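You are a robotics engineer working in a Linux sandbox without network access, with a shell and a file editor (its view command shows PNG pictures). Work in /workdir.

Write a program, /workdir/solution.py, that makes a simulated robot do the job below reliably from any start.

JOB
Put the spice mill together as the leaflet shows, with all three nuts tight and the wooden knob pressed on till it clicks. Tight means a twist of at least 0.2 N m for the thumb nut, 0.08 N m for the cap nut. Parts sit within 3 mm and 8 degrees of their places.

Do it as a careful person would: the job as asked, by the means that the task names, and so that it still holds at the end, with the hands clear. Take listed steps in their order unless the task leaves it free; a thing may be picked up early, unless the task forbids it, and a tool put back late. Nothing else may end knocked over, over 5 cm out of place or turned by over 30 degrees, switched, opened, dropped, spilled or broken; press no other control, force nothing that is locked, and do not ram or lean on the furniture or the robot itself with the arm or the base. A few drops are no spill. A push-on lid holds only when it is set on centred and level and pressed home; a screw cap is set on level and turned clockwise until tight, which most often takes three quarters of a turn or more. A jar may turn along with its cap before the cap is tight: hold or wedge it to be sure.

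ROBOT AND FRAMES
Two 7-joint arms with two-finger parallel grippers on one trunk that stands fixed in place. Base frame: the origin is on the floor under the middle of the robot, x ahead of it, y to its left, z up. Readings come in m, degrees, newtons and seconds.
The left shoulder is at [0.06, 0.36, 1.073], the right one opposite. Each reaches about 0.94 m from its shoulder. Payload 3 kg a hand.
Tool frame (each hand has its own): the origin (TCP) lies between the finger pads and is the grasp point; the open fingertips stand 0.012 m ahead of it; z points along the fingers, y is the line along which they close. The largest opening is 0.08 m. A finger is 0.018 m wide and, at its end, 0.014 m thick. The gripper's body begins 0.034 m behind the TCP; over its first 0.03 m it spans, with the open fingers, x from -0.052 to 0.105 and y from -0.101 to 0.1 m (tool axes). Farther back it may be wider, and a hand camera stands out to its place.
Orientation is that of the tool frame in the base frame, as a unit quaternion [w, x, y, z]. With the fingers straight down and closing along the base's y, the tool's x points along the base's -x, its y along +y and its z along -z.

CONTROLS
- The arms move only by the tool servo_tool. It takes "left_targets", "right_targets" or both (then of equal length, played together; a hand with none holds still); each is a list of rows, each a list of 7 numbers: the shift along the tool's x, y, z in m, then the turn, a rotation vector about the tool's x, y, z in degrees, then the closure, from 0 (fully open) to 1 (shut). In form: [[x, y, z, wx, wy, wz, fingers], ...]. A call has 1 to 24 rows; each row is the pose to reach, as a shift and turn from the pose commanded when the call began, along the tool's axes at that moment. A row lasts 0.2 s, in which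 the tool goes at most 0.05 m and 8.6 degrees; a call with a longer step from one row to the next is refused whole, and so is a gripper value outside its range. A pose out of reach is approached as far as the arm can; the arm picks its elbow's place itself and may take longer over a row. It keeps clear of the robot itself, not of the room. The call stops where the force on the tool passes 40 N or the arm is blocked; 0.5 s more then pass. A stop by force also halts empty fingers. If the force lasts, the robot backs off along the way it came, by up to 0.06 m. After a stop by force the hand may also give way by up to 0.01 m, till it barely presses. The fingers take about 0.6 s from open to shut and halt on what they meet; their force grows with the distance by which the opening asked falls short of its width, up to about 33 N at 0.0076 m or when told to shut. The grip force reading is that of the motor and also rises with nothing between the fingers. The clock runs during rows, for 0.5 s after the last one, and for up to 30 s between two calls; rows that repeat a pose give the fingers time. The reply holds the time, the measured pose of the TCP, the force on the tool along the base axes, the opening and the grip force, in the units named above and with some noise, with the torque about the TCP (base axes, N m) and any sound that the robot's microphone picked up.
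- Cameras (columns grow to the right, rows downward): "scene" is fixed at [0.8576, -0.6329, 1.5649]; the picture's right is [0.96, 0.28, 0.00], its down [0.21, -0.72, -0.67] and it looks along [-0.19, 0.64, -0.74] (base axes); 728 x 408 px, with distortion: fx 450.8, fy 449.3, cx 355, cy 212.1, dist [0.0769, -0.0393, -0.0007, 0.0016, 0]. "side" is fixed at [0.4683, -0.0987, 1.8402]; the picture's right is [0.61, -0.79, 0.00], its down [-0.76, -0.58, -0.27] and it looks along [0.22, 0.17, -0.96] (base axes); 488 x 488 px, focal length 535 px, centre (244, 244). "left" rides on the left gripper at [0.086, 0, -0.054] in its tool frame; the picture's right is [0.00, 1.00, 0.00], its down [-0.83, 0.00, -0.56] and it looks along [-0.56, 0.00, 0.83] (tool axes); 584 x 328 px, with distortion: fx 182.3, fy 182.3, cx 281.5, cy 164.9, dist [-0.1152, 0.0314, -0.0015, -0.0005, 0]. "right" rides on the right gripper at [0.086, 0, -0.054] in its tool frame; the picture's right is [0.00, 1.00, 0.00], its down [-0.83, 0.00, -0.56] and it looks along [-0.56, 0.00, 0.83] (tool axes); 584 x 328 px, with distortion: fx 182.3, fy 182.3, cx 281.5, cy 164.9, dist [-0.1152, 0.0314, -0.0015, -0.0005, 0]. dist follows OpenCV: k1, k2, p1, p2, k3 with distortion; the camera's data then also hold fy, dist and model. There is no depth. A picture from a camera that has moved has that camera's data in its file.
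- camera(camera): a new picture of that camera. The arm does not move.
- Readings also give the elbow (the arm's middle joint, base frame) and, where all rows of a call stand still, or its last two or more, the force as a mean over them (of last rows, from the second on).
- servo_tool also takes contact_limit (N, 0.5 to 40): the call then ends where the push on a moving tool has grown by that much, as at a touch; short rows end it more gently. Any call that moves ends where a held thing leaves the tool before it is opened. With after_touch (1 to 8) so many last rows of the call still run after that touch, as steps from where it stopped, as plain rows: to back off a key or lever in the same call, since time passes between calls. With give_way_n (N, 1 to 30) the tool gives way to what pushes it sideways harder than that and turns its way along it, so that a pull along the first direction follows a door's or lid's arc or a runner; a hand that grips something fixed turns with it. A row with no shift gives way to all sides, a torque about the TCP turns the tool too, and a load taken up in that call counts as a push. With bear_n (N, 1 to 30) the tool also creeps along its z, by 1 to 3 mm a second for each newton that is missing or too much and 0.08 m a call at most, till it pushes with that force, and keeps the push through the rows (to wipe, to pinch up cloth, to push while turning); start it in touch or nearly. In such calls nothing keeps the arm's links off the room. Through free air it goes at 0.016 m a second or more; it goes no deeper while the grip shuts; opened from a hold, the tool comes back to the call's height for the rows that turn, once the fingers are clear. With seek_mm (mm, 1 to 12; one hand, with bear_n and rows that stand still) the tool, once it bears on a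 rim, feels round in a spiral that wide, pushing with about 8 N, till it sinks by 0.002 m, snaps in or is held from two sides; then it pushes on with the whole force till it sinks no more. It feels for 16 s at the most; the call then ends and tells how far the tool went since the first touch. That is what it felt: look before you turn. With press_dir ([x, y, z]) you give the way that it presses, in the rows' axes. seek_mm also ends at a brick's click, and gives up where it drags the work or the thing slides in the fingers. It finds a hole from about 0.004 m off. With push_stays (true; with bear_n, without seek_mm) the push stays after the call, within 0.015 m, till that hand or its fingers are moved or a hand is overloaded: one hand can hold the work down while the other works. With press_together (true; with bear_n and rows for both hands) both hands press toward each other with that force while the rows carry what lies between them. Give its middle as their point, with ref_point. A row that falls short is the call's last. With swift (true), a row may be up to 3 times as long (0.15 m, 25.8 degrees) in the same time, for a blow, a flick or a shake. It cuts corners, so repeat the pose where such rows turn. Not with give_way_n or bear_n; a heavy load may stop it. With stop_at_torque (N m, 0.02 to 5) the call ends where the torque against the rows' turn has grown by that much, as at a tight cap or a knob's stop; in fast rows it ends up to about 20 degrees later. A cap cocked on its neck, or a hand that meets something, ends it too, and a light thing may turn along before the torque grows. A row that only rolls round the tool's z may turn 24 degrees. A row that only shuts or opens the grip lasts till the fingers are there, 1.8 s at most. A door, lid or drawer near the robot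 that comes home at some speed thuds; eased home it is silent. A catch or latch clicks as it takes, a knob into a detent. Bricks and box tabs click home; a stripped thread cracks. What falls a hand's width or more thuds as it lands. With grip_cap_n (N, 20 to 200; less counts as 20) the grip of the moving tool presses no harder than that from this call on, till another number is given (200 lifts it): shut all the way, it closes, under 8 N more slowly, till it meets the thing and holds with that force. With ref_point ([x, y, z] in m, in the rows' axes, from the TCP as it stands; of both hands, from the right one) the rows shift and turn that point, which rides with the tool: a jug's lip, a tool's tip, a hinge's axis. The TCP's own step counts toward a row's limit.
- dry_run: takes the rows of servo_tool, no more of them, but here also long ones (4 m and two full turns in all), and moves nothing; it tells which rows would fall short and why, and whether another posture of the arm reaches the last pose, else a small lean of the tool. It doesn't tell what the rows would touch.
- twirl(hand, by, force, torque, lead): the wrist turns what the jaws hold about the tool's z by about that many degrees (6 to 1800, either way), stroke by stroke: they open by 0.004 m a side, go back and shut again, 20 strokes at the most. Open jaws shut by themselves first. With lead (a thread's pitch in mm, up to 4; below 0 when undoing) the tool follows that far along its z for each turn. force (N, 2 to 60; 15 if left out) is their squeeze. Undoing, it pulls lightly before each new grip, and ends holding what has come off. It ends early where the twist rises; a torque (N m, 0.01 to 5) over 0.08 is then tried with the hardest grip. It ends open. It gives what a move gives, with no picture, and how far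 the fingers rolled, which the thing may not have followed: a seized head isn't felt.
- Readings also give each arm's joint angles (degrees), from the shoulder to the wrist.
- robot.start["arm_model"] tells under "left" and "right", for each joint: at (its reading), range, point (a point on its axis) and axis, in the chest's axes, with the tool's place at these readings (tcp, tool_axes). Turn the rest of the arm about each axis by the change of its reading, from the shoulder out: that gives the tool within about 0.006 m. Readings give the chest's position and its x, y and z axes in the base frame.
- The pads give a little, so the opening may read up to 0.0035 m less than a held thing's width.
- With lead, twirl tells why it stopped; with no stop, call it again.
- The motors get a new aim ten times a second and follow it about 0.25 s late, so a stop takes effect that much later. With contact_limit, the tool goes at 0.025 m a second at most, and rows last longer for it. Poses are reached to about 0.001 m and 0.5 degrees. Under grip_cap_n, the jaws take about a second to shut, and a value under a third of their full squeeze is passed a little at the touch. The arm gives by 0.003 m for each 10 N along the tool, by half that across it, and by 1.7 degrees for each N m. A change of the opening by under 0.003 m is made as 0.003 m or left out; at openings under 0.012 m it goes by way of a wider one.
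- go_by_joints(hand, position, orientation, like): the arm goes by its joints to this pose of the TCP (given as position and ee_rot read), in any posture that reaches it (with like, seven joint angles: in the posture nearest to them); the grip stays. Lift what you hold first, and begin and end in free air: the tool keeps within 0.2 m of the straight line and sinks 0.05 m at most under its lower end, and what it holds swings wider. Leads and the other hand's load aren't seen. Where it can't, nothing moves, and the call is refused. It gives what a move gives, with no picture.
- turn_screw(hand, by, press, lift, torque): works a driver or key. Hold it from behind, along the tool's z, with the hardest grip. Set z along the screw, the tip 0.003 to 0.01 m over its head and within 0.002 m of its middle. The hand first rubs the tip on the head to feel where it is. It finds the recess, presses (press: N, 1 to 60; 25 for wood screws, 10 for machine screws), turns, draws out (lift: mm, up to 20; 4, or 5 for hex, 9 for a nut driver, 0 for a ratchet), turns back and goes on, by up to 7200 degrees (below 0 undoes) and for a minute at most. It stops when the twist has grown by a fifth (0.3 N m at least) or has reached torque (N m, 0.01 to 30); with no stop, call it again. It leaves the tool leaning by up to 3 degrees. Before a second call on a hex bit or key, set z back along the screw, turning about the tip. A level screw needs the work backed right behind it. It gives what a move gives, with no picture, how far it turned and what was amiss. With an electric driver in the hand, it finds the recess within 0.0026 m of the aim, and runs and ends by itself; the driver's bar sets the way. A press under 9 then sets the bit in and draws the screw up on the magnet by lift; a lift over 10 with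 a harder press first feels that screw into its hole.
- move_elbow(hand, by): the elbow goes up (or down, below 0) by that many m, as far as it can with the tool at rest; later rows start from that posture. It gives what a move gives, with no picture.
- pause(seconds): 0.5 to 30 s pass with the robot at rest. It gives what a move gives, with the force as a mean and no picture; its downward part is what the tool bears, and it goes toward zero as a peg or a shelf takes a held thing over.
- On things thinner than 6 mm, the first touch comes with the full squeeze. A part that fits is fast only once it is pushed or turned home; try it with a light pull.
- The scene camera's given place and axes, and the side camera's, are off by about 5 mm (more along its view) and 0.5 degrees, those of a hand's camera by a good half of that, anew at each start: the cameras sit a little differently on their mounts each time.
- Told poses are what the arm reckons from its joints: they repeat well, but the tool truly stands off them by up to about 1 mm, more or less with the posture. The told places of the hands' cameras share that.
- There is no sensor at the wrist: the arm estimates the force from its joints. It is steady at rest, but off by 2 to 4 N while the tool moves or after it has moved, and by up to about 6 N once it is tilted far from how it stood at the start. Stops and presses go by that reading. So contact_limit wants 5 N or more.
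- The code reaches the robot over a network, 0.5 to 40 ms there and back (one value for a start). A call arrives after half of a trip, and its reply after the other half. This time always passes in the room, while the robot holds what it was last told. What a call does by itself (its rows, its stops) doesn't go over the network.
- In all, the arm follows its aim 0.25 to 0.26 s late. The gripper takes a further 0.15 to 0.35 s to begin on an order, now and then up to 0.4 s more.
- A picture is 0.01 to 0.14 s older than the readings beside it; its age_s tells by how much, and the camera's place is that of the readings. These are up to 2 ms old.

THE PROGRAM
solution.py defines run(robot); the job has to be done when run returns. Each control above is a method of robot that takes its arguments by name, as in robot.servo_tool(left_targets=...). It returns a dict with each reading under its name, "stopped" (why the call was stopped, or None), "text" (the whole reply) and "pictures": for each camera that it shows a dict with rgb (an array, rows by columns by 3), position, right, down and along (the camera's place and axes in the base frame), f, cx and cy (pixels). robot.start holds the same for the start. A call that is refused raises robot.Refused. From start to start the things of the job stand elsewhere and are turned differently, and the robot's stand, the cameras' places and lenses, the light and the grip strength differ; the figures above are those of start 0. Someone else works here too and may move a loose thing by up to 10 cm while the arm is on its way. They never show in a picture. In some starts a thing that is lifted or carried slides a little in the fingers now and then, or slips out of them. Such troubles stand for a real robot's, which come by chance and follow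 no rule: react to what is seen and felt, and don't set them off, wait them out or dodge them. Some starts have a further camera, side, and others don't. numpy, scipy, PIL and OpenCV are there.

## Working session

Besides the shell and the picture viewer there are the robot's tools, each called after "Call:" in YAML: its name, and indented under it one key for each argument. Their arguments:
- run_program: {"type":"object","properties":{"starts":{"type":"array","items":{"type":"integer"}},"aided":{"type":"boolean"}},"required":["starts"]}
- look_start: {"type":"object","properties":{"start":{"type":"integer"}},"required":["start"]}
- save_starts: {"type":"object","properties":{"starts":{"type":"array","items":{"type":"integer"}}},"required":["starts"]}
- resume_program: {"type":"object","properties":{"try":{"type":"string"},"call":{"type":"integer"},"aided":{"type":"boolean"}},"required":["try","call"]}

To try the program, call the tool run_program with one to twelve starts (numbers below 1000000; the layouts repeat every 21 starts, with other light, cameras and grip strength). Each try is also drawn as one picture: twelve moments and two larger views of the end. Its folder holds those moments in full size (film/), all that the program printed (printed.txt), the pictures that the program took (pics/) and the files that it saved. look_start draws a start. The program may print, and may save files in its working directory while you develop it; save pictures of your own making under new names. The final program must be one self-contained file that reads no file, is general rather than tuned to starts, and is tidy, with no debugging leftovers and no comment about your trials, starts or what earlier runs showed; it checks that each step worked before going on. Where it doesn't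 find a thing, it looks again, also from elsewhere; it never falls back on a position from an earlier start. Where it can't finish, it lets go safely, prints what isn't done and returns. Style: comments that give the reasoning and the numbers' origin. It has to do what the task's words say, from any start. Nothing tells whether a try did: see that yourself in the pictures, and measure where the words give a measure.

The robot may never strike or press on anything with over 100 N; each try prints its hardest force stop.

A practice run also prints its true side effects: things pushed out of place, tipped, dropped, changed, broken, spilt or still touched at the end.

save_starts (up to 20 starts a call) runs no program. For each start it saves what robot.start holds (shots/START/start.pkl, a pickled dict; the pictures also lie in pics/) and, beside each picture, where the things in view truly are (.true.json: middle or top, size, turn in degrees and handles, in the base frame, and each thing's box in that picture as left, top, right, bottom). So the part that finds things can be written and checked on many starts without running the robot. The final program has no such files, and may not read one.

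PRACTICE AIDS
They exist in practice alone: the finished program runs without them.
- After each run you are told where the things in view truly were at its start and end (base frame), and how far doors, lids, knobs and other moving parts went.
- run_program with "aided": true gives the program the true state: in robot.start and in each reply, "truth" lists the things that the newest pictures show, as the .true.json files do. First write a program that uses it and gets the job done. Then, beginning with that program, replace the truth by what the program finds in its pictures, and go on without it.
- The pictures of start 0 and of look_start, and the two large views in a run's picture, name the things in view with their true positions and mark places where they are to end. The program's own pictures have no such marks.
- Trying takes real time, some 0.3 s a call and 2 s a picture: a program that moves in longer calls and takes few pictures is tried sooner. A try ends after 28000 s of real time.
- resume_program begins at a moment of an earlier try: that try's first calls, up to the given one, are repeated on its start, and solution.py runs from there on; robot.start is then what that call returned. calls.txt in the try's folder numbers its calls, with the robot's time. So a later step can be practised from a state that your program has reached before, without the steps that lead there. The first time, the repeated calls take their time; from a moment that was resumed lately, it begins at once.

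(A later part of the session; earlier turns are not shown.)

```bash
cd /workdir && wc -l src/*.py && cat mk.sh && cat src/a_geom.py src/b_models.py
```

```text
   232 src/a_geom.py
    43 src/b_models.py
   203 src/c_view.py
   147 src/d_arm.py
   241 src/e_plan.py
   155 src/f_find.py
   113 src/g_bench.py
   239 src/h_eyes.py
   246 src/i_hands.py
   357 src/j_job.py
  1976 total
#!/bin/bash
cd /workdir; cat src/[a-y]_*.py > lib.py
import itertools
from functools import cached_property

import cv2
import numpy as np
from scipy.ndimage import binary_fill_holes, map_coordinates, maximum_filter
from scipy.optimize import least_squares
from scipy.spatial import Delaunay, cKDTree
from scipy.spatial.transform import Rotation

# Lengths are millimetres and angles degrees throughout; only class Arm speaks metres to the robot.
X, Y, Z = np.eye(3)


def turn(axis, degrees):
    return Rotation.from_rotvec(np.asarray(axis, float) * degrees, degrees=True).as_matrix()


def heading(degrees):
    return np.array([np.cos(np.radians(degrees)), np.sin(np.radians(degrees)), 0.0])


def bearing(vector):
    return float(np.degrees(np.arctan2(vector[1], vector[0])))


def wrap(degrees, period=360.0):
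    return (degrees + period / 2) % period - period / 2


def flat(vector):
    return float(np.hypot(vector[0], vector[1]))


def unit(vectors):
    return vectors / (np.linalg.norm(vectors, axis=-1, keepdims=True) + 1e-12)


class Pose:
    """A rigid placement: rotation R and origin p."""

    def __init__(self, p=(0, 0, 0), R=np.eye(3)):
        self.p, self.R = np.array(p, float), np.array(R, float)

    @staticmethod
    def upright(p, yaw=0.0):
        return Pose(p, turn(Z, yaw))

    def __matmul__(self, other):
        return Pose(self.p + self.R @ other.p, self.R @ other.R)

    def __call__(self, points):
        return np.asarray(points, float) @ self.R.T + self.p

    def inverse(self):
        return Pose(-self.R.T @ self.p, self.R.T)

    def shifted(self, by):
        return Pose(self.p + by, self.R)

    def turned(self, axis, degrees, about=None):
        about, R = self.p if about is None else about, turn(axis, degrees)
        return Pose(about + R @ (self.p - about), R @ self.R)

    def angle_to(self, other):
        return float(np.degrees(Rotation.from_matrix(self.R.T @ other.R).magnitude()))

    def toward(self, other, share):
        spin = Rotation.from_matrix(self.R.T @ other.R).as_rotvec() * share
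        return Pose(self.p + (other.p - self.p) * share, self.R @ Rotation.from_rotvec(spin).as_matrix())

    @property
    def yaw(self):
        return bearing(self.R[:, 0])

    @property
    def lean(self):
        return float(np.degrees(np.arccos(np.clip(self.R[2, 2], -1, 1))))


class Round:
    """An upright cylinder or cone from z0 to z1, of diameter d0 below and d1 above."""

    def __init__(self, d0, z0, z1, d1=None, at=(0, 0), cut=False):
        self.r0, self.r1 = d0 / 2, (d0 if d1 is None else d1) / 2
        self.z0, self.z1, self.at, self.cut = z0, z1, np.array([*at, 0.0]), cut

    def depth(self, points):
        """How far points lie outside (below 0: inside), roughly."""
        z = points[..., 2]
        radius = self.r0 + (self.r1 - self.r0) * np.clip((z - self.z0) / (self.z1 - self.z0), 0, 1)
        out = np.hypot(points[..., 0] - self.at[0], points[..., 1] - self.at[1]) - radius
        return np.maximum(out, np.maximum(self.z0 - z, z - self.z1))

    def creases(self, step):
        for radius, z in ((self.r0, self.z0), (self.r1, self.z1)):
            angle = np.linspace(0, 2 * np.pi, max(12, int(2 * np.pi * radius / step)), endpoint=False)
            out = np.c_[np.cos(angle), np.sin(angle), 0 * angle]
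            yield self.at + out * radius + Z * z, np.cross(Z, out)

    def outlines(self, eye, step):
        """The two lines along which sight rays from eye graze the side."""
        eye = eye - self.at
        radius = self.r0 + (self.r1 - self.r0) * (eye[2] - self.z0) / (self.z1 - self.z0)
        if abs(radius) < flat(eye):
            for side in (-1, 1):
                out = heading(bearing(eye) + side * np.degrees(np.arccos(radius / flat(eye))))
                yield segment(self.at + out * self.r0 + Z * self.z0, self.at + out * self.r1 + Z * self.z1, step)


class Prism:
    """An upright prism over a convex polygon whose corners run anticlockwise."""

    def __init__(self, corners, z0, z1, cut=False):
        self.corners, self.z0, self.z1, self.cut = np.array(corners, float), z0, z1, cut
        along = unit(np.roll(self.corners, -1, 0) - self.corners)
        self.normals = np.c_[along[:, 1], -along[:, 0]]
        self.offsets = (self.normals * self.corners).sum(1)

    def depth(self, points):
        out = np.maximum(self.z0 - points[..., 2], points[..., 2] - self.z1)
        for (nx, ny), offset in zip(self.normals, self.offsets):
            out = np.maximum(out, points[..., 0] * nx + points[..., 1] * ny - offset)
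        return out

    def creases(self, step):
        for a, b in zip(self.corners, np.roll(self.corners, -1, 0)):
            yield segment([*a, self.z0], [*b, self.z0], step)
            yield segment([*a, self.z1], [*b, self.z1], step)
            yield segment([*a, self.z0], [*a, self.z1], step)

    def outlines(self, eye, step):
        return ()


def segment(a, b, step):
    a, b = np.array(a, float), np.array(b, float)
    count = max(2, int(np.linalg.norm(b - a) / step))
    return a + np.outer((np.arange(count) + 0.5) / count, b - a), np.tile(unit(b - a), (count, 1))


def box(x0, x1, y0, y1, z0, z1, cut=False):
    return Prism([(x0, y0), (x1, y0), (x1, y1), (x0, y1)], z0, z1, cut)


def hexagon(across_flats, z0, z1, cut=False):
    """A hexagon with two flats facing along x, as on all keyed parts of the mill."""
    return Prism([heading(30 + 60 * k)[:2] * across_flats / np.sqrt(3) for k in range(6)], z0, z1, cut)


class Shape:
    """A solid made by adding and cutting pieces in turn, with the edges that a camera can see on it."""

    def __init__(self, *pieces, step=1.2):
        self.pieces, self.step = pieces, step
        points, tangents = (np.vstack(c) for c in zip(*(c for p in pieces for c in p.creases(step))))
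        # The share of a small circle round an edge that lies in the solid tells a sharp crease from
        # a shallow one, and both from lines that are buried or in the air.
        a = unit(np.cross(tangents, [0.3, 0.2, 1.0]))
        angle = (np.arange(24)[:, None, None] + 0.37) * np.pi / 12
        ring = points + 0.3 * (a * np.cos(angle) + np.cross(tangents, a) * np.sin(angle))
        share = (self.depth(ring) < 0).mean(0)
        real = (share > 0.05) & (share < 0.95) & (abs(share - 0.5) > 0.03)
        self.points, self.tangents, self.sharp = points[real], tangents[real], abs(share[real] - 0.5) > 0.15
        self.low, self.high = self.points.min(0), self.points.max(0)
        self.radius = float(np.hypot(*self.points[:, :2].T).max())
        # Points 4 mm apart all over the surface, and across its openings.
        grid = np.stack(np.meshgrid(*(np.arange(a - 1, b + 3, 4.0) for a, b in zip(self.low, self.high))), -1).reshape(-1, 3)
        grid = grid[abs(self.depth(grid)) <= 2]
        slope = unit(np.stack([self.depth(grid + 0.05 * e) - self.depth(grid - 0.05 * e) for e in (X, Y, Z)], 1))
        self.skin = np.vstack([grid - slope * self.depth(grid)[:, None], self.points[::2]])

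    def depth(self, points):
        out = np.full(points.shape[:-1], 1e6)
        for piece in self.pieces:
            out = np.maximum(out, -piece.depth(points)) if piece.cut else np.minimum(out, piece.depth(points))
        return out

    @cached_property
    def corners(self):
        """For each added piece, points whose hull it is."""
        return [np.vstack([line for line, _ in piece.creases(self.step)]) for piece in self.pieces if not piece.cut]

    @cached_property
    def walls(self):
        """The skin without the points that lie across openings."""
        return self.skin[(self.depth(self.skin + np.array(list(itertools.product((-0.4, 0.4), repeat=3)))[:, None]) < 0).any(0)]

    @cached_property
    def middle(self):
        """The centre of gravity."""
        grid = self.low + (self.high - self.low) * (np.indices((40, 40, 40)).reshape(3, -1).T + 0.5) / 40
        return grid[self.depth(grid) < 0].mean(0)

    def blocks(self, points, eye, margin=-0.12):
        """Whether the solid, grown by margin, stands between each of points and eye."""
        rays = unit(eye - points) + 1e-9
        ends = (np.stack([self.low - 2 - margin, self.high + 2 + margin])[:, None] - points) / rays
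        near = np.maximum(ends.min(0).max(1), 0.5)
        far = np.minimum(ends.max(0).min(1), np.linalg.norm(eye - points, axis=1))
        blocked, crossing = np.zeros(len(points), bool), far > near
        steps = near[crossing] + (far - near)[crossing] * np.linspace(0, 1, 48)[:, None] ** 1.7
        blocked[crossing] = (self.depth(points[crossing] + steps[..., None] * rays[crossing]) < margin).any(0)
        return blocked

    def edges(self, eye):
        """Points and tangents of the sharp creases and the outlines that are seen from eye."""
        behind = self.points + unit(self.points - eye) * np.array([0.5, 1.5])[:, None, None]
        wanted = self.sharp | (self.depth(behind) > 0).all(0)
        points, tangents = [self.points[wanted]], [self.tangents[wanted]]
        for piece in self.pieces:
            if not piece.cut:
                for line, along in piece.outlines(eye, self.step):
                    bare = abs(self.depth(line)) < 0.05
                    points.append(line[bare])
                    tangents.append(along[bare])
        points, tangents = np.vstack(points), np.vstack(tangents)
        seen = ~self.blocks(points, eye)
        return points[seen], tangents[seen]


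def rests(shape, period):
    """The ways in which shape can lie on a table, least tilted first, as poses with its middle over the origin."""
    found, points = [], shape.points - shape.middle
    for toward in range(0, min(period, 271), 90):
        turns = [turn(Y, tilt) @ turn(Z, -toward) for tilt in range(-8, 189)]
        height = np.array([-(points @ R[2]).min() for R in turns])
        # A rest is a least height of the middle, which a tilt of 8 degrees either way raises by a hundredth or more.
        found += [Pose(Z * height[i] - turns[i] @ shape.middle, turns[i]) for i in range(8, 189)
                  if height[i] == height[i - 8:i + 9].min() and min(height[i - 8], height[i + 8]) > 1.011 * height[i]]
    found.sort(key=lambda rest: rest.lean)
    return [rest for i, rest in enumerate(found) if all(rest.R[2] @ other.R[2] < 0.97 for other in found[:i])]


def lathe(*profile):
    """Pieces of a turned body from (diameter, height) pairs, bottom to top."""
    return [Round(d0, z0, z1, d1) for (d0, z0), (d1, z1) in zip(profile, profile[1:]) if z1 > z0]


def bore(diameter, z0, z1, top=None, at=(0, 0)):
    return Round(diameter, z0 - 0.01, z1 + 0.01, top, at, cut=True)


TABLE = 740.0
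STUDS = (-50.0, 50.0)
CASE = Shape(box(-74.5, 74.5, -64.5, 64.5, 0, 14), box(-63, 63, -52, 52, 14, 84),
             box(-27.9, 27.9, -52.01, 40, 14, 52.6, cut=True), Round(62, 84, 93), hexagon(46.1, 84, 93.01, cut=True),
             bore(34, 60, 84), Round(16, 60, 80), bore(10, 60, 80),
             *(Round(d, z0, z1, at=(x, 0)) for x in STUDS for d, z0, z1 in ((11.8, 84, 140), (5.6, 140, 160))), step=2)
HOLDER = Shape(box(-30, 30, -30, 30, 0, 26), bore(10, 7, 26), step=1.5)
SHAFT = Shape(Round(9.4, 0, 19), Round(16, 19, 23), Round(10.8, 23, 40.6), Round(9.4, 40.6, 110.5),
              Round(8.5, 110.5, 120.8), Round(5.6, 120.8, 130.5))
SHAFT_TOP = Shape(Round(9.4, 106, 110.5), hexagon(7.9, 110.5, 120.8), Round(5.6, 120.8, 130.5), step=0.4)
DRAWER = Shape(box(-26, 26, 0, 83, 0, 36), box(-22.7, 22.7, 3.5, 80.2, 1.5, 36.01, cut=True),
               box(-29.5, 29.5, -8.8, 0, 0, 43), box(-7.9, 7.9, -25.5, -16.2, 19, 24), step=2)
CONE = Shape(Round(29, 0, 24, 20.5), hexagon(10.6, -0.01, 24.01, cut=True), step=0.8)
RING = Shape(hexagon(44.6, 0, 21.3), bore(34.4, 0, 21.3, 33.3))
HOPPER = Shape(Round(59.6, 0, 12), Round(59.6, 12, 41.7, 82.3), bore(53.4, 12, 41.7, 76.1), bore(40.7, 0, 12), step=2)
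BRIDGE = Shape(box(-62.8, 62.8, -13, 13, 0, 10), bore(17, 0, 10), *(bore(7.2, 0, 10, at=(x, 0)) for x in STUDS))
BUSH = Shape(Round(15.5, 0, 10), Round(23.8, 10, 20), bore(10.1, 0, 20))
NUT = Shape(Round(15.5, 0, 5), Round(26.8, 5, 15), bore(6.4, 0, 15))
SPACER = Shape(Round(27.8, 0, 12), bore(10.4, 0, 12))
CRANK = Shape(Round(24.3, 0, 10), box(0, 85, -6.2, 6.2, 0, 8.3), Round(19.5, 0, 10, at=(85, 0)),
              Round(5.5, 10, 26, at=(85, 0)), hexagon(8.6, -0.01, 10.01, cut=True))
CAP = Shape(*lathe((26.2, 0), (26.2, 16), (21.6, 19.3), (10, 21)))
KNOB = Shape(*lathe((18.8, 0), (18.8, 17), (25.8, 21.5), (25.8, 30.5), (21, 32.5), (12, 34)))
LEAFLET, LEAFLET_LEAN = Shape(box(-210, 210, 0, 4, 0, 306), step=5), 30

FINGER = Shape(box(-9, 9, 0, 14.5, -9, 12), box(-10, 10, 2, 20, -22, -6), box(-11, 11, 6, 27, -36, -18), step=3)
PALM = Shape(box(-20, 20, -101, 101, -60, -34), step=8)
CAMERA = Pose([86, 0, -54], np.c_[[0, 1, 0], [-0.8271, 0, -0.5621], [-0.5621, 0, 0.8271]])


def hand_pieces(width):
    return [(PALM, Pose()), (FINGER, Pose(Y * width / 2)), (FINGER, Pose.upright(-Y * width / 2, 180))]
```

```bash
cd /workdir && cat src/d_arm.py src/e_plan.py
```

```text
def pointing(toward, tilt=0.0, roll=0.0):
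    """The tool's axes with its camera side toward a bearing, and the fingers tilted from straight down that way."""
    return turn(Z, toward) @ turn(Y, -tilt) @ np.diag([1.0, -1.0, -1.0]) @ turn(X, roll)


def stretch(shoulder, pose):
    """How far the wrist must be from the shoulder: it lies 207 mm behind the TCP and 88 mm off the tool's axis."""
    arm = pose.p - pose.R[:, 2] * 207 - shoulder
    along = arm @ pose.R[:, 2]
    return float(np.hypot(along, np.sqrt(max(arm @ arm - along ** 2, 0)) - 88))


class Arm:
    """One arm. Every move is planned from the measured pose, so errors don't add up."""

    def __init__(self, robot, name):
        self.robot, self.name, self.side = robot, name, 1 if name == "left" else -1
        self.shoulder = np.array([60.0, 360.0 * self.side, 1073.0])
        self.reply, self.mount = robot.start, Pose()
        self.model = robot.start["arm_model"][name]
        self.load, self.held, self.girth = None, None, 0.0  # the part in the fingers, its pose in the tool's axes, and its width
        self.closure, self.heard = float(np.clip(1 - self.width / 80, 0, 1)), ""

    def read(self, key):
        return self.reply[f"{self.name}_{key}"]

    @property
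    def pose(self):
        w, x, y, z = self.read("ee_rot")
        return Pose(np.array(self.read("position")) * 1000, Rotation.from_quat([x, y, z, w]).as_matrix())

    @property
    def width(self):
        return self.read("gripper_width") * 1000

    @property
    def lost(self):
        """Whether the load has left the jaws: they are shut (the hopper's wall reads 3 mm) or on something else."""
        return self.load is not None and (self.width < 1.5 or abs(self.width - self.girth) > max(3, 0.15 * self.girth))

    @property
    def short(self):
        """Whether the last move ended at a limit of the arm."""
        return any("out of reach" in key for key in self.reply)

    def rows(self, poses):
        here, rows, last = self.pose.inverse(), [], np.zeros(3)
        for step in (here @ pose for pose in poses):
            # Past half a turn the rotation vector has to grow on, not flip over.
            spin = Rotation.from_matrix(step.R).as_rotvec(degrees=True)
            last = min(spin, spin - 360 * unit(spin), key=lambda option: np.linalg.norm(option - last))
            rows.append([*map(float, step.p / 1000), *map(float, last), self.closure])
        return rows

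    def servo(self, rows, **options):
        self.reply = self.robot.servo_tool(**{f"{self.name}_targets": rows}, **options)
        self.closure = rows[-1][6]
        self.heard += str(self.reply.get("heard", ""))
        return not self.reply["stopped"] and not self.short

    def play(self, poses, **options):
        """Follow poses; False if the arm was stopped or fell short."""
        return all(self.servo(self.rows(poses[i:i + 24]), **options) for i in range(0, len(poses), 24))

    def winding(self, pose):
        """The bearing of the tool's x, counted so that the wrist's dead zone is never crossed."""
        middle = bearing(pose.p - self.shoulder) + 132 * self.side
        return middle + wrap(bearing(pose.R[:, 1]) + 90 - middle)

    def between(self, a, b, step=35.0, swing=7.0):
        """Poses from a to b, the TCP in a straight line and the wrist turning the way that it can."""
        spin = self.winding(b) - self.winding(a)
        unspun = b.turned(Z, -spin)
        count = int(max(1, np.ceil(np.linalg.norm(b.p - a.p) / step), np.ceil(np.hypot(spin, a.angle_to(unspun)) / swing)))
        return [a.toward(unspun, k / count).turned(Z, spin * k / count) for k in range(1, count + 1)]

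    def drawn_in(self, a, b, step=25.0, swing=6.0):
        """The poses between a and b, drawn in toward the shoulder where a turning wrist would be out of reach."""
        limit = max(705, stretch(self.shoulder, a), stretch(self.shoulder, b)) + 1
        poses = []
        for pose in self.between(a, b, step, swing):
            while stretch(self.shoulder, pose) > limit:
                pose = pose.shifted(-2 * heading(bearing(pose.p - self.shoulder)))
            poses.append(pose)
        return poses

    def move(self, *goals, step=25.0, **options):
        """Go through goals; False if the arm was stopped or fell short."""
        return all(self.play(self.drawn_in(self.pose, goal, step), **options) for goal in goals)

    def settle(self, goal, within=0.6):
        """Go to goal, and take up what the servo leaves over."""
        for _ in range(3):
            if np.linalg.norm(self.pose.p - goal.p) < within and self.pose.angle_to(goal) < 0.3:
                break
            if not self.move(goal, step=5, contact_limit=10):
                break

    def withdraw(self, by):
        """Draw the hand slowly out of a tight place. A finger that rubs on something is given three tries to get by."""
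        goal = self.pose.shifted(by)
        return any(self.move(goal, step=5, contact_limit=10) for _ in range(3))

    def can(self, *goals):
        """Whether the joints allow the way through goals from the posture that the arm has now."""
        stations = [self.pose, *goals]
        poses = [pose for a, b in zip(stations, goals) for pose in self.drawn_in(a, b, step=150, swing=30)]
        reply = self.robot.dry_run(**{f"{self.name}_targets": self.rows(poses[:24])})
        return not any("fall short" in key for key in reply)

    def tool_at(self, joints):
        """The tool's pose at these joint angles."""
        chain, model = Pose(Z * self.shoulder[2]), self.model
        for angle, at, point, axis in zip(joints, model["at"], np.array(model["point"]) * 1000, model["axis"]):
            chain = chain @ Pose().turned(unit(np.array(axis)), angle - at, point)
        return chain @ Pose(np.array(model["tcp"]) * 1000, Rotation.from_matrix(np.transpose(model["tool_axes"])).as_matrix())

    def posture(self, tool):
        """Joint angles that reach tool with the elbow up and the forearm little rolled, or None if there are none."""
        def misses(joints):
            miss = tool.inverse() @ self.tool_at(joints)
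            return [*miss.p, *(3 * Rotation.from_matrix(miss.R).as_rotvec(degrees=True)), joints[2] / 50, joints[4] / 100]

        out = bearing(tool.p - self.shoulder)
        low, high = np.transpose(self.model["range"]) + [[4], [-4]]
        first = np.clip([-out * self.side, 45, 0, 85, 0, 30, (self.winding(tool) - out) * self.side - 180], low + 1, high - 1)
        best = least_squares(misses, first, bounds=(low, high), ftol=1e-3)
        return best.x if np.linalg.norm(best.fun[:6]) < 1 else None

    def unwind(self, goal):
        """Go to goal by the joints, into a plain posture; False if the robot finds no way."""
        joints, (x, y, z, w) = self.posture(goal), Rotation.from_matrix(goal.R).as_quat()
        try:
            self.reply = self.robot.go_by_joints(hand=self.name, position=(goal.p / 1000).tolist(), orientation=[float(c) for c in (w, x, y, z)],
                                                 **({} if joints is None else {"like": joints.tolist()}))
        except self.robot.Refused:
            return False
        return True

    def fingers(self, width, **options):
        self.servo([[0.0] * 6 + [float(np.clip(1 - width / 80, 0, 1))]], **options)

    def look(self):
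        picture = self.robot.camera(camera=self.name)["pictures"][self.name]
        return View(picture, self.mount, self.pose, self.width)


class Hold:
    """A way to hold a part: the tool's pose in the part's axes, the part's width there, and the turns
    about the part's own axis at which the same hold can be taken. cost ranks it among the others."""

    def __init__(self, tool, width, turns, cost):
        self.tool, self.width, self.turns, self.cost = tool, width, turns, cost


ALL_ROUND = range(0, 360, 10)


def pinches(width, point, tilts, turns=ALL_ROUND, toward=0, cost=0.0):
    """Holds with upright pads and the TCP at point. The first tilt is the best."""
    return [Hold(Pose(point, pointing(toward, tilt)), width, turns, cost + abs(tilt - tilts[0]) / 15) for tilt in tilts]


class Part:
    """One thing on the table. period is the turn after which it looks the same (10 stands for round) and seat
    its place in the case's axes. Counted from that place upward, it begins to go over the shaft or a stud
    at entry, can last catch on something at ledge, and is let go at short. girths tell where it can be pinched
    when it has fallen over: a point, the line of the pinch (None: across its axis) and the width there."""

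    def __init__(self, name, shape, material, period, seat=None, entry=0, ledge=0, short=0, holds=(), girths=()):
        self.name, self.shape, self.material, self.period = name, shape, material, period
        self.seat = None if seat is None else Pose(seat)
        self.entry, self.ledge, self.short = entry, ledge, short
        self.holds, self.spare_holds, self.girths = holds, (), girths
        self.reversible = shape in (RING, BRIDGE, SPACER)  # the same either way up
        self.pose, self.taken_from, self.turned = None, None, 0.0
        self.seated, self.astray = False, False  # astray: it may have fallen over

    @property
    def tipped(self):
        return self.pose.lean > 12

    @cached_property
    def rests(self):
        return [rest for rest in rests(self.shape, self.period) if rest.lean < 170 or not self.reversible]

    @cached_property
    def props(self):
        """How a long part may come to lie on its neighbours: with one end raised, or level on something as high as the holder."""
        sloping = [self.rests[0].turned(Y, slope) for slope in (-22, -14, -7, 7, 14, 22)]
        props = [pose.shifted(-Z * pose(self.shape.points)[:, 2].min()) for pose in sloping] + [self.rests[0].shifted(Z * 25)]
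        return props if self.shape in (SHAFT, BRIDGE, CRANK) else []


def make_parts():
    """All things, the large and plainly coloured ones first: in this order they are looked for."""
    # At a tilt of 35 degrees the hand's camera looks straight down, past the held part onto its seat.
    # A tilted fingertip's lowest corner lies 15 mm under the TCP; the heights keep it 1.5 mm or more over the table
    # and over what lies round the seat. Cone and ring go 80 mm down the shaft, which passes the palm at 42 degrees.
    tilts, along_bar = (35, 45, 25, 15), (10, 0, 20, 30, 40, -10, -20)
    # The hopper is wider than the jaws, so they take its wall, which leans by 21 degrees, at the rim.
    rim = [Hold(Pose([-38.5, 0, 38.9], turn(Y, -21) @ pointing(side, 38)), 4.0, ALL_ROUND, 0) for side in (-90, 90)]
    bar = [hold for x in (-28, 0, 28) for hold in pinches(26, (x, 0, 16.7), along_bar, (0, 180))]
    # The crank's hub turns in the fingers until it lies flat on them, at 30 degrees to its arm.
    hub = pinches(23.4, (0, 0, 16.7), along_bar, (-30, 30, 150, 210)) + pinches(25.5, (0, 0, 16.7), along_bar, (0, 180), cost=3)

    def girths(level, width, height):
        return [((0, 0, level), None, width), ((0, 0, height / 2), Z, height)]

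    def thumb_nut(name, stud):
        return Part(name, NUT, "brass", 10, (stud, 0, 150), 10, 10, 6, pinches(26.8, (0, 0, 19), (*tilts, 0)), girths(10, 26.8, 15))

    parts = [Part("case", CASE, "dark wood", 360), Part("leaflet", LEAFLET, None, 360),
             Part("hopper", HOPPER, "brass", 10, (0, 0, 97), 95, 8, 0, rim, [((0, 0, 5), None, 60)]),
             Part("holder", HOLDER, "pale wood", 90),
             Part("shaft", SHAFT, "rod", 10, (0, 0, 60.5), 20, 20, 0, pinches(9.4, (0, 0, 100), tilts),
                  [((0, 0, level), None, 9.4) for level in (98, 62, 8)]),
             Part("drawer", DRAWER, "pale wood", 360, (0, -52, 14), 0, 0, 0, pinches(59, (0, -4.5, 30), (45, 35), [0], 90),
                  [((0, 41, 14), X, 52), ((0, 12, 24), X, 52), ((0, 81.5, 30), Y, 3.5)]),
             Part("bridge", BRIDGE, "iron", 180, (0, 0, 140), 52, 20, 0, bar),
             Part("crank", CRANK, "red", 360, (0, 0, 172), 20, 9, 0, hub, [((85, 0, 22), X, 5.5)]),
             Part("spacer", SPACER, "blue", 10, (0, 0, 160), 32, 11, 0, pinches(27.8, (0, 0, 17), tilts), girths(6, 27.8, 12)),
             Part("ring", RING, "steel", 60, (0, 0, 84), 108, 9, 0, pinches(44.6, (0, -6, 26), (42, 50), range(0, 360, 60), 90), girths(10.6, 48, 21.3)),
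             Part("bush", BUSH, "bronze", 10, (0, 0, 140), 52, 10, 0, pinches(23.4, (0, 0, 26.5), tilts), [*girths(15, 23.4, 20), ((0, 0, 4), None, 15.5)]),
             thumb_nut("thumb nut", STUDS[0]), thumb_nut("second thumb nut", STUDS[1]),
             # The crank's far end gives by 10 mm under a light push, so the knob goes below its seat.
             Part("knob", KNOB, "pale wood", 10, (85, 0, 182), 16, 5, -5, pinches(25.8, (0, 0, 33), tilts), girths(26, 25.8, 34)),
             Part("cap nut", CAP, "iron", 10, (0, 0, 182), 10, 10, 6, pinches(26.2, (0, 0, 19), (*tilts, 0)), girths(8, 26.2, 21)),
             # Held low on its taper, the cone is let go on the shaft's hexagon and slides the rest of the way.
             Part("cone", CONE, "steel", 60, (0, 0, 84), 108, 17, 6, pinches(25.5, (-6, 0, 21), (42, 50), range(0, 360, 5)), girths(9, 26, 24))]
    parts = {part.name: part for part in parts}
    parts["crank"].spare_holds = [hold for toward in range(0, 360, 30) for hold in pinches(5.9, (85, 0, 27), (35, 45), [0], toward)]
    parts["drawer"].spare_holds = [hold for toward in (90, 270) for y in (25, 70) for hold in pinches(52, (0, y, 31), (20, 0, 40), [0], toward)]
    return parts


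def fallen_holds(part, pose):
    """The holds on a part that has fallen over and lies at pose. The pad's middle is at a girth or, near the table, its lowest corner."""
    holds, axis = [], pose.R[:, 2]
    for point, line, width in part.girths if pose.lean > 12 else ():
        if line is not None:
            lines = [pose.R @ line] * int(abs(pose.R[2] @ line) < 0.4)
        else:
            lines = [np.cross(Z, axis)] if flat(axis) > 0.5 else [heading(angle) for angle in range(0, 180, 15)]
        # Beyond these tilts the camera or the housing opposite it meets the table.
        for across, side, tilt in itertools.product(lines, (-90, 90), (-30, -15, 0, 20, 35, 50)):
            R, corner = pointing(bearing(across) + side, tilt), np.array([-9 * np.sign(tilt), 0, 12])
            inward = np.array([0, 0, 4]) - corner
            on_pad = corner + inward * min(1, (pose(point)[2] - TABLE - 1.5) / (R @ inward)[2])
            holds.append(Hold(pose.inverse() @ Pose(pose(point) - R @ on_pad, R), width, [0], 0))
    return holds


def hand_boxes(opening):
    """The hand as boxes (lowest and highest corner) in the tool's axes; the fingertips come first."""
    half = opening / 2
    fingers = [((-x, half, z0), (x, half + y, z1)) for x, y, z0, z1 in
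               ((9, 14, -9, 12), (9.5, 17.5, -14, -9), (10, 21.5, -19, -14), (11, 26, -36, -19))]
    boxes = [box for low, high in fingers for box in ((low, high), ((low[0], -high[1], low[2]), (high[0], -low[1], high[2])))]
    return np.array(boxes + [((-17, -101, -70), (17, 101, -34)), ((-32, -103, -110), (32, 103, -70)),  # palm
                             ((-53, -35, -95), (-17, 35, -44)),  # the housing opposite the camera
                             ((17, -16, -80), (80, 16, -65)), ((78, -14, -80), (106, 14, -46)),  # camera
                             ((-50, -50, -260), (50, 50, -110))], float)  # wrist


def hand_points(tool, opening):
    """Points at most 5 mm apart in as much of the hand as is low enough to meet a part on the table."""
    grids = [np.meshgrid(*(np.linspace(a, b, int((b - a) / 5) + 2) for a, b in zip(*box))) for box in hand_boxes(opening)]
    points = tool(np.vstack([np.stack(grid, -1).reshape(-1, 3) for grid in grids]))
    return points[points[:, 2] < TABLE + 50]


def gap(pose, boxes, cloud, within=25.0):
    """The least distance, up to within, between boxes that stand at pose and the points of cloud."""
    points = pose.inverse()(cloud)
    points = points[((points > boxes[:, 0].min(0) - within) & (points < boxes[:, 1].max(0) + within)).all(1)]
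    for low, high in boxes if len(points) else ():
        outside = np.maximum(np.maximum(low - points, points - high), 0)
        within = min(within, float(np.sqrt(np.einsum("ij,ij->i", outside, outside).min())))
    return within


def wrist_of(arm, tool):
    back = arm.shoulder - tool.p
    return tool.p - tool.R[:, 2] * 207 + 88 * unit(back - tool.R[:, 2] * (back @ tool.R[:, 2]))


def wrist_gap(arm, tool, cloud):
    """The wrist's joints fill a ball of 75 mm."""
    return float(np.linalg.norm(cloud - wrist_of(arm, tool), axis=1).min(initial=500.0)) - 75


def headroom(tool, boxes):
    """How far the lowest corner of boxes, which stand at tool, is over the table."""
    return tool(np.stack([np.where(corner, boxes[:, 1], boxes[:, 0]) for corner in itertools.product((0, 1), repeat=3)]))[..., 2].min() - TABLE


def room(arm, tool, opening, cloud, way=Z):
    """The least gap between the hand and the points of cloud or the table, as it comes to tool from along way."""
    boxes = hand_boxes(opening)
    cloud = cloud[np.hypot(*(cloud - tool.p)[:, :2].T) < 330]
    gaps = [gap(tool.shifted(way * lift), boxes, cloud, 10) for lift in (0, 8, 20, 40, 70, 110)]
    # The fingertips are meant to come within 1.5 mm of the table.
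    tips = np.inf if headroom(tool, boxes[:8]) > 0.5 else 0
    return min(tips, headroom(tool, boxes[8:]), wrist_gap(arm, tool, cloud), *gaps)


def wrist_bend(arm, tool):
    """Roughly the sixth joint's angle with the elbow up, from the upper arm's 327 mm and the forearm's 393 mm."""
    out = heading(bearing(tool.p - arm.shoulder))
    wrist = wrist_of(arm, tool) - arm.shoulder
    span = np.linalg.norm(wrist)
    inner = np.arccos(np.clip((393 ** 2 + span ** 2 - 327 ** 2) / (2 * 393 * span), -1, 1))
    return 78 + np.degrees(np.arcsin(wrist[2] / span) - inner - np.arctan2(tool.R[:, 2] @ out, -tool.R[2, 2]))


def strain(arm, tool):
    """How ill a pose suits the arm; infinite where it is out of reach, near the wrist's dead zone or too far from upright."""
    length = max(stretch(arm.shoulder, tool.shifted(Z * lift)) for lift in (0, 60))
    twist = (arm.winding(tool) - bearing(tool.p - arm.shoulder)) * arm.side
    if length > 714 or not -35 < twist < 290 or tool.lean < 118 or abs(tool.R[2, 1]) > 0.5:
        return np.inf
    # The sixth joint ends at -33 degrees. At 0 the wrist is straight, and may flip over and wind up to its stops;
    # fingers that point down, or to the arm's own side, keep it bent.
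    bend = wrist_bend(arm, tool)
    aside = np.degrees(np.arcsin(tool.R[:, 2] @ heading(bearing(tool.p - arm.shoulder) + 90 * arm.side)))
    return max(length - 690, 0) / 10 + abs(twist - 15) / 60 + max(18 - max(bend, aside), 0) / 8 + max(-18 - bend, 0) / 6


def effort(arm, tool, opening, cloud, way=Z, wanted=7.0):
    """The cost of bringing the hand to tool: its strain, and each millimetre of room that is lacking."""
    cost = strain(arm, tool)
    if cost < np.inf:
        free = room(arm, tool, opening, cloud, way)
        cost += max(wanted - free, 0) if free > 1.2 else np.inf
    return cost


class Plan:
    """One move of a part: the arm, the tool's pose in the part's axes, the jaws' width and where the part goes."""

    def __init__(self, cost, arm, grip, width, goal):
        self.cost, self.arm, self.grip, self.width, self.goal = cost, arm, grip, width, goal


def opening_for(width):
    return min(80.0, width + 16)


def approach(pose, tool):
    """The way back from a grip on a part at pose. Fingers come straight down to what stands, and along their own line to what has fallen."""
    return -tool.R[:, 2] if pose.lean > 12 else Z


def grips(arms, part, pose, cloud, holds):
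    """The holds that can be taken on part at pose, as {(arm, hold): {turn: cost}}."""
    def cost(arm, hold, angle):
        tool, opening = pose @ Pose.upright((0, 0, 0), angle) @ hold.tool, opening_for(hold.width)
        way = approach(pose, tool)
        total = effort(arm, tool, opening, cloud, way)
        if way is not Z and total < np.inf:
            own = pose(part.shape.walls)
            if min(room(arm, tool, opening, own, way), room(arm, tool.shifted(way * 48), opening, np.vstack([cloud, own]))) < 1.2:
                return np.inf
        return total

    holds = [hold for hold in holds if gap(hold.tool, hand_boxes(0)[8:], part.shape.walls) > 3]
    found = {(arm, hold): {angle: cost(arm, hold, angle) for angle in hold.turns} for arm in arms for hold in holds}
    found = {key: {angle: cost for angle, cost in costs.items() if cost < np.inf} for key, costs in found.items()}
    return {key: costs for key, costs in found.items() if costs}


def plans(part, takes, goal, cloud, way=Z):
    """The moves that bring part from one of the grips in takes to goal, or to a pose that looks like it; best first."""
    found = []
    for (arm, hold), costs in takes.items():
        placing = {}
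        for (angle, cost), spin in itertools.product(costs.items(), range(0, 360, part.period)):
            total = (angle + spin) % 360
            if total not in placing:
                placing[total] = effort(arm, goal @ Pose.upright((0, 0, 0), total) @ hold.tool, hold.width + 5, cloud, way, 5.0)
            if placing[total] < np.inf:
                found.append((cost + placing[total] + hold.cost, arm, hold, angle, spin))
    found.sort(key=lambda option: option[0])
    return [Plan(cost, arm, Pose.upright((0, 0, 0), angle) @ hold.tool, hold.width, goal.turned(Z, spin))
            for cost, arm, hold, angle, spin in found[:200]]
```

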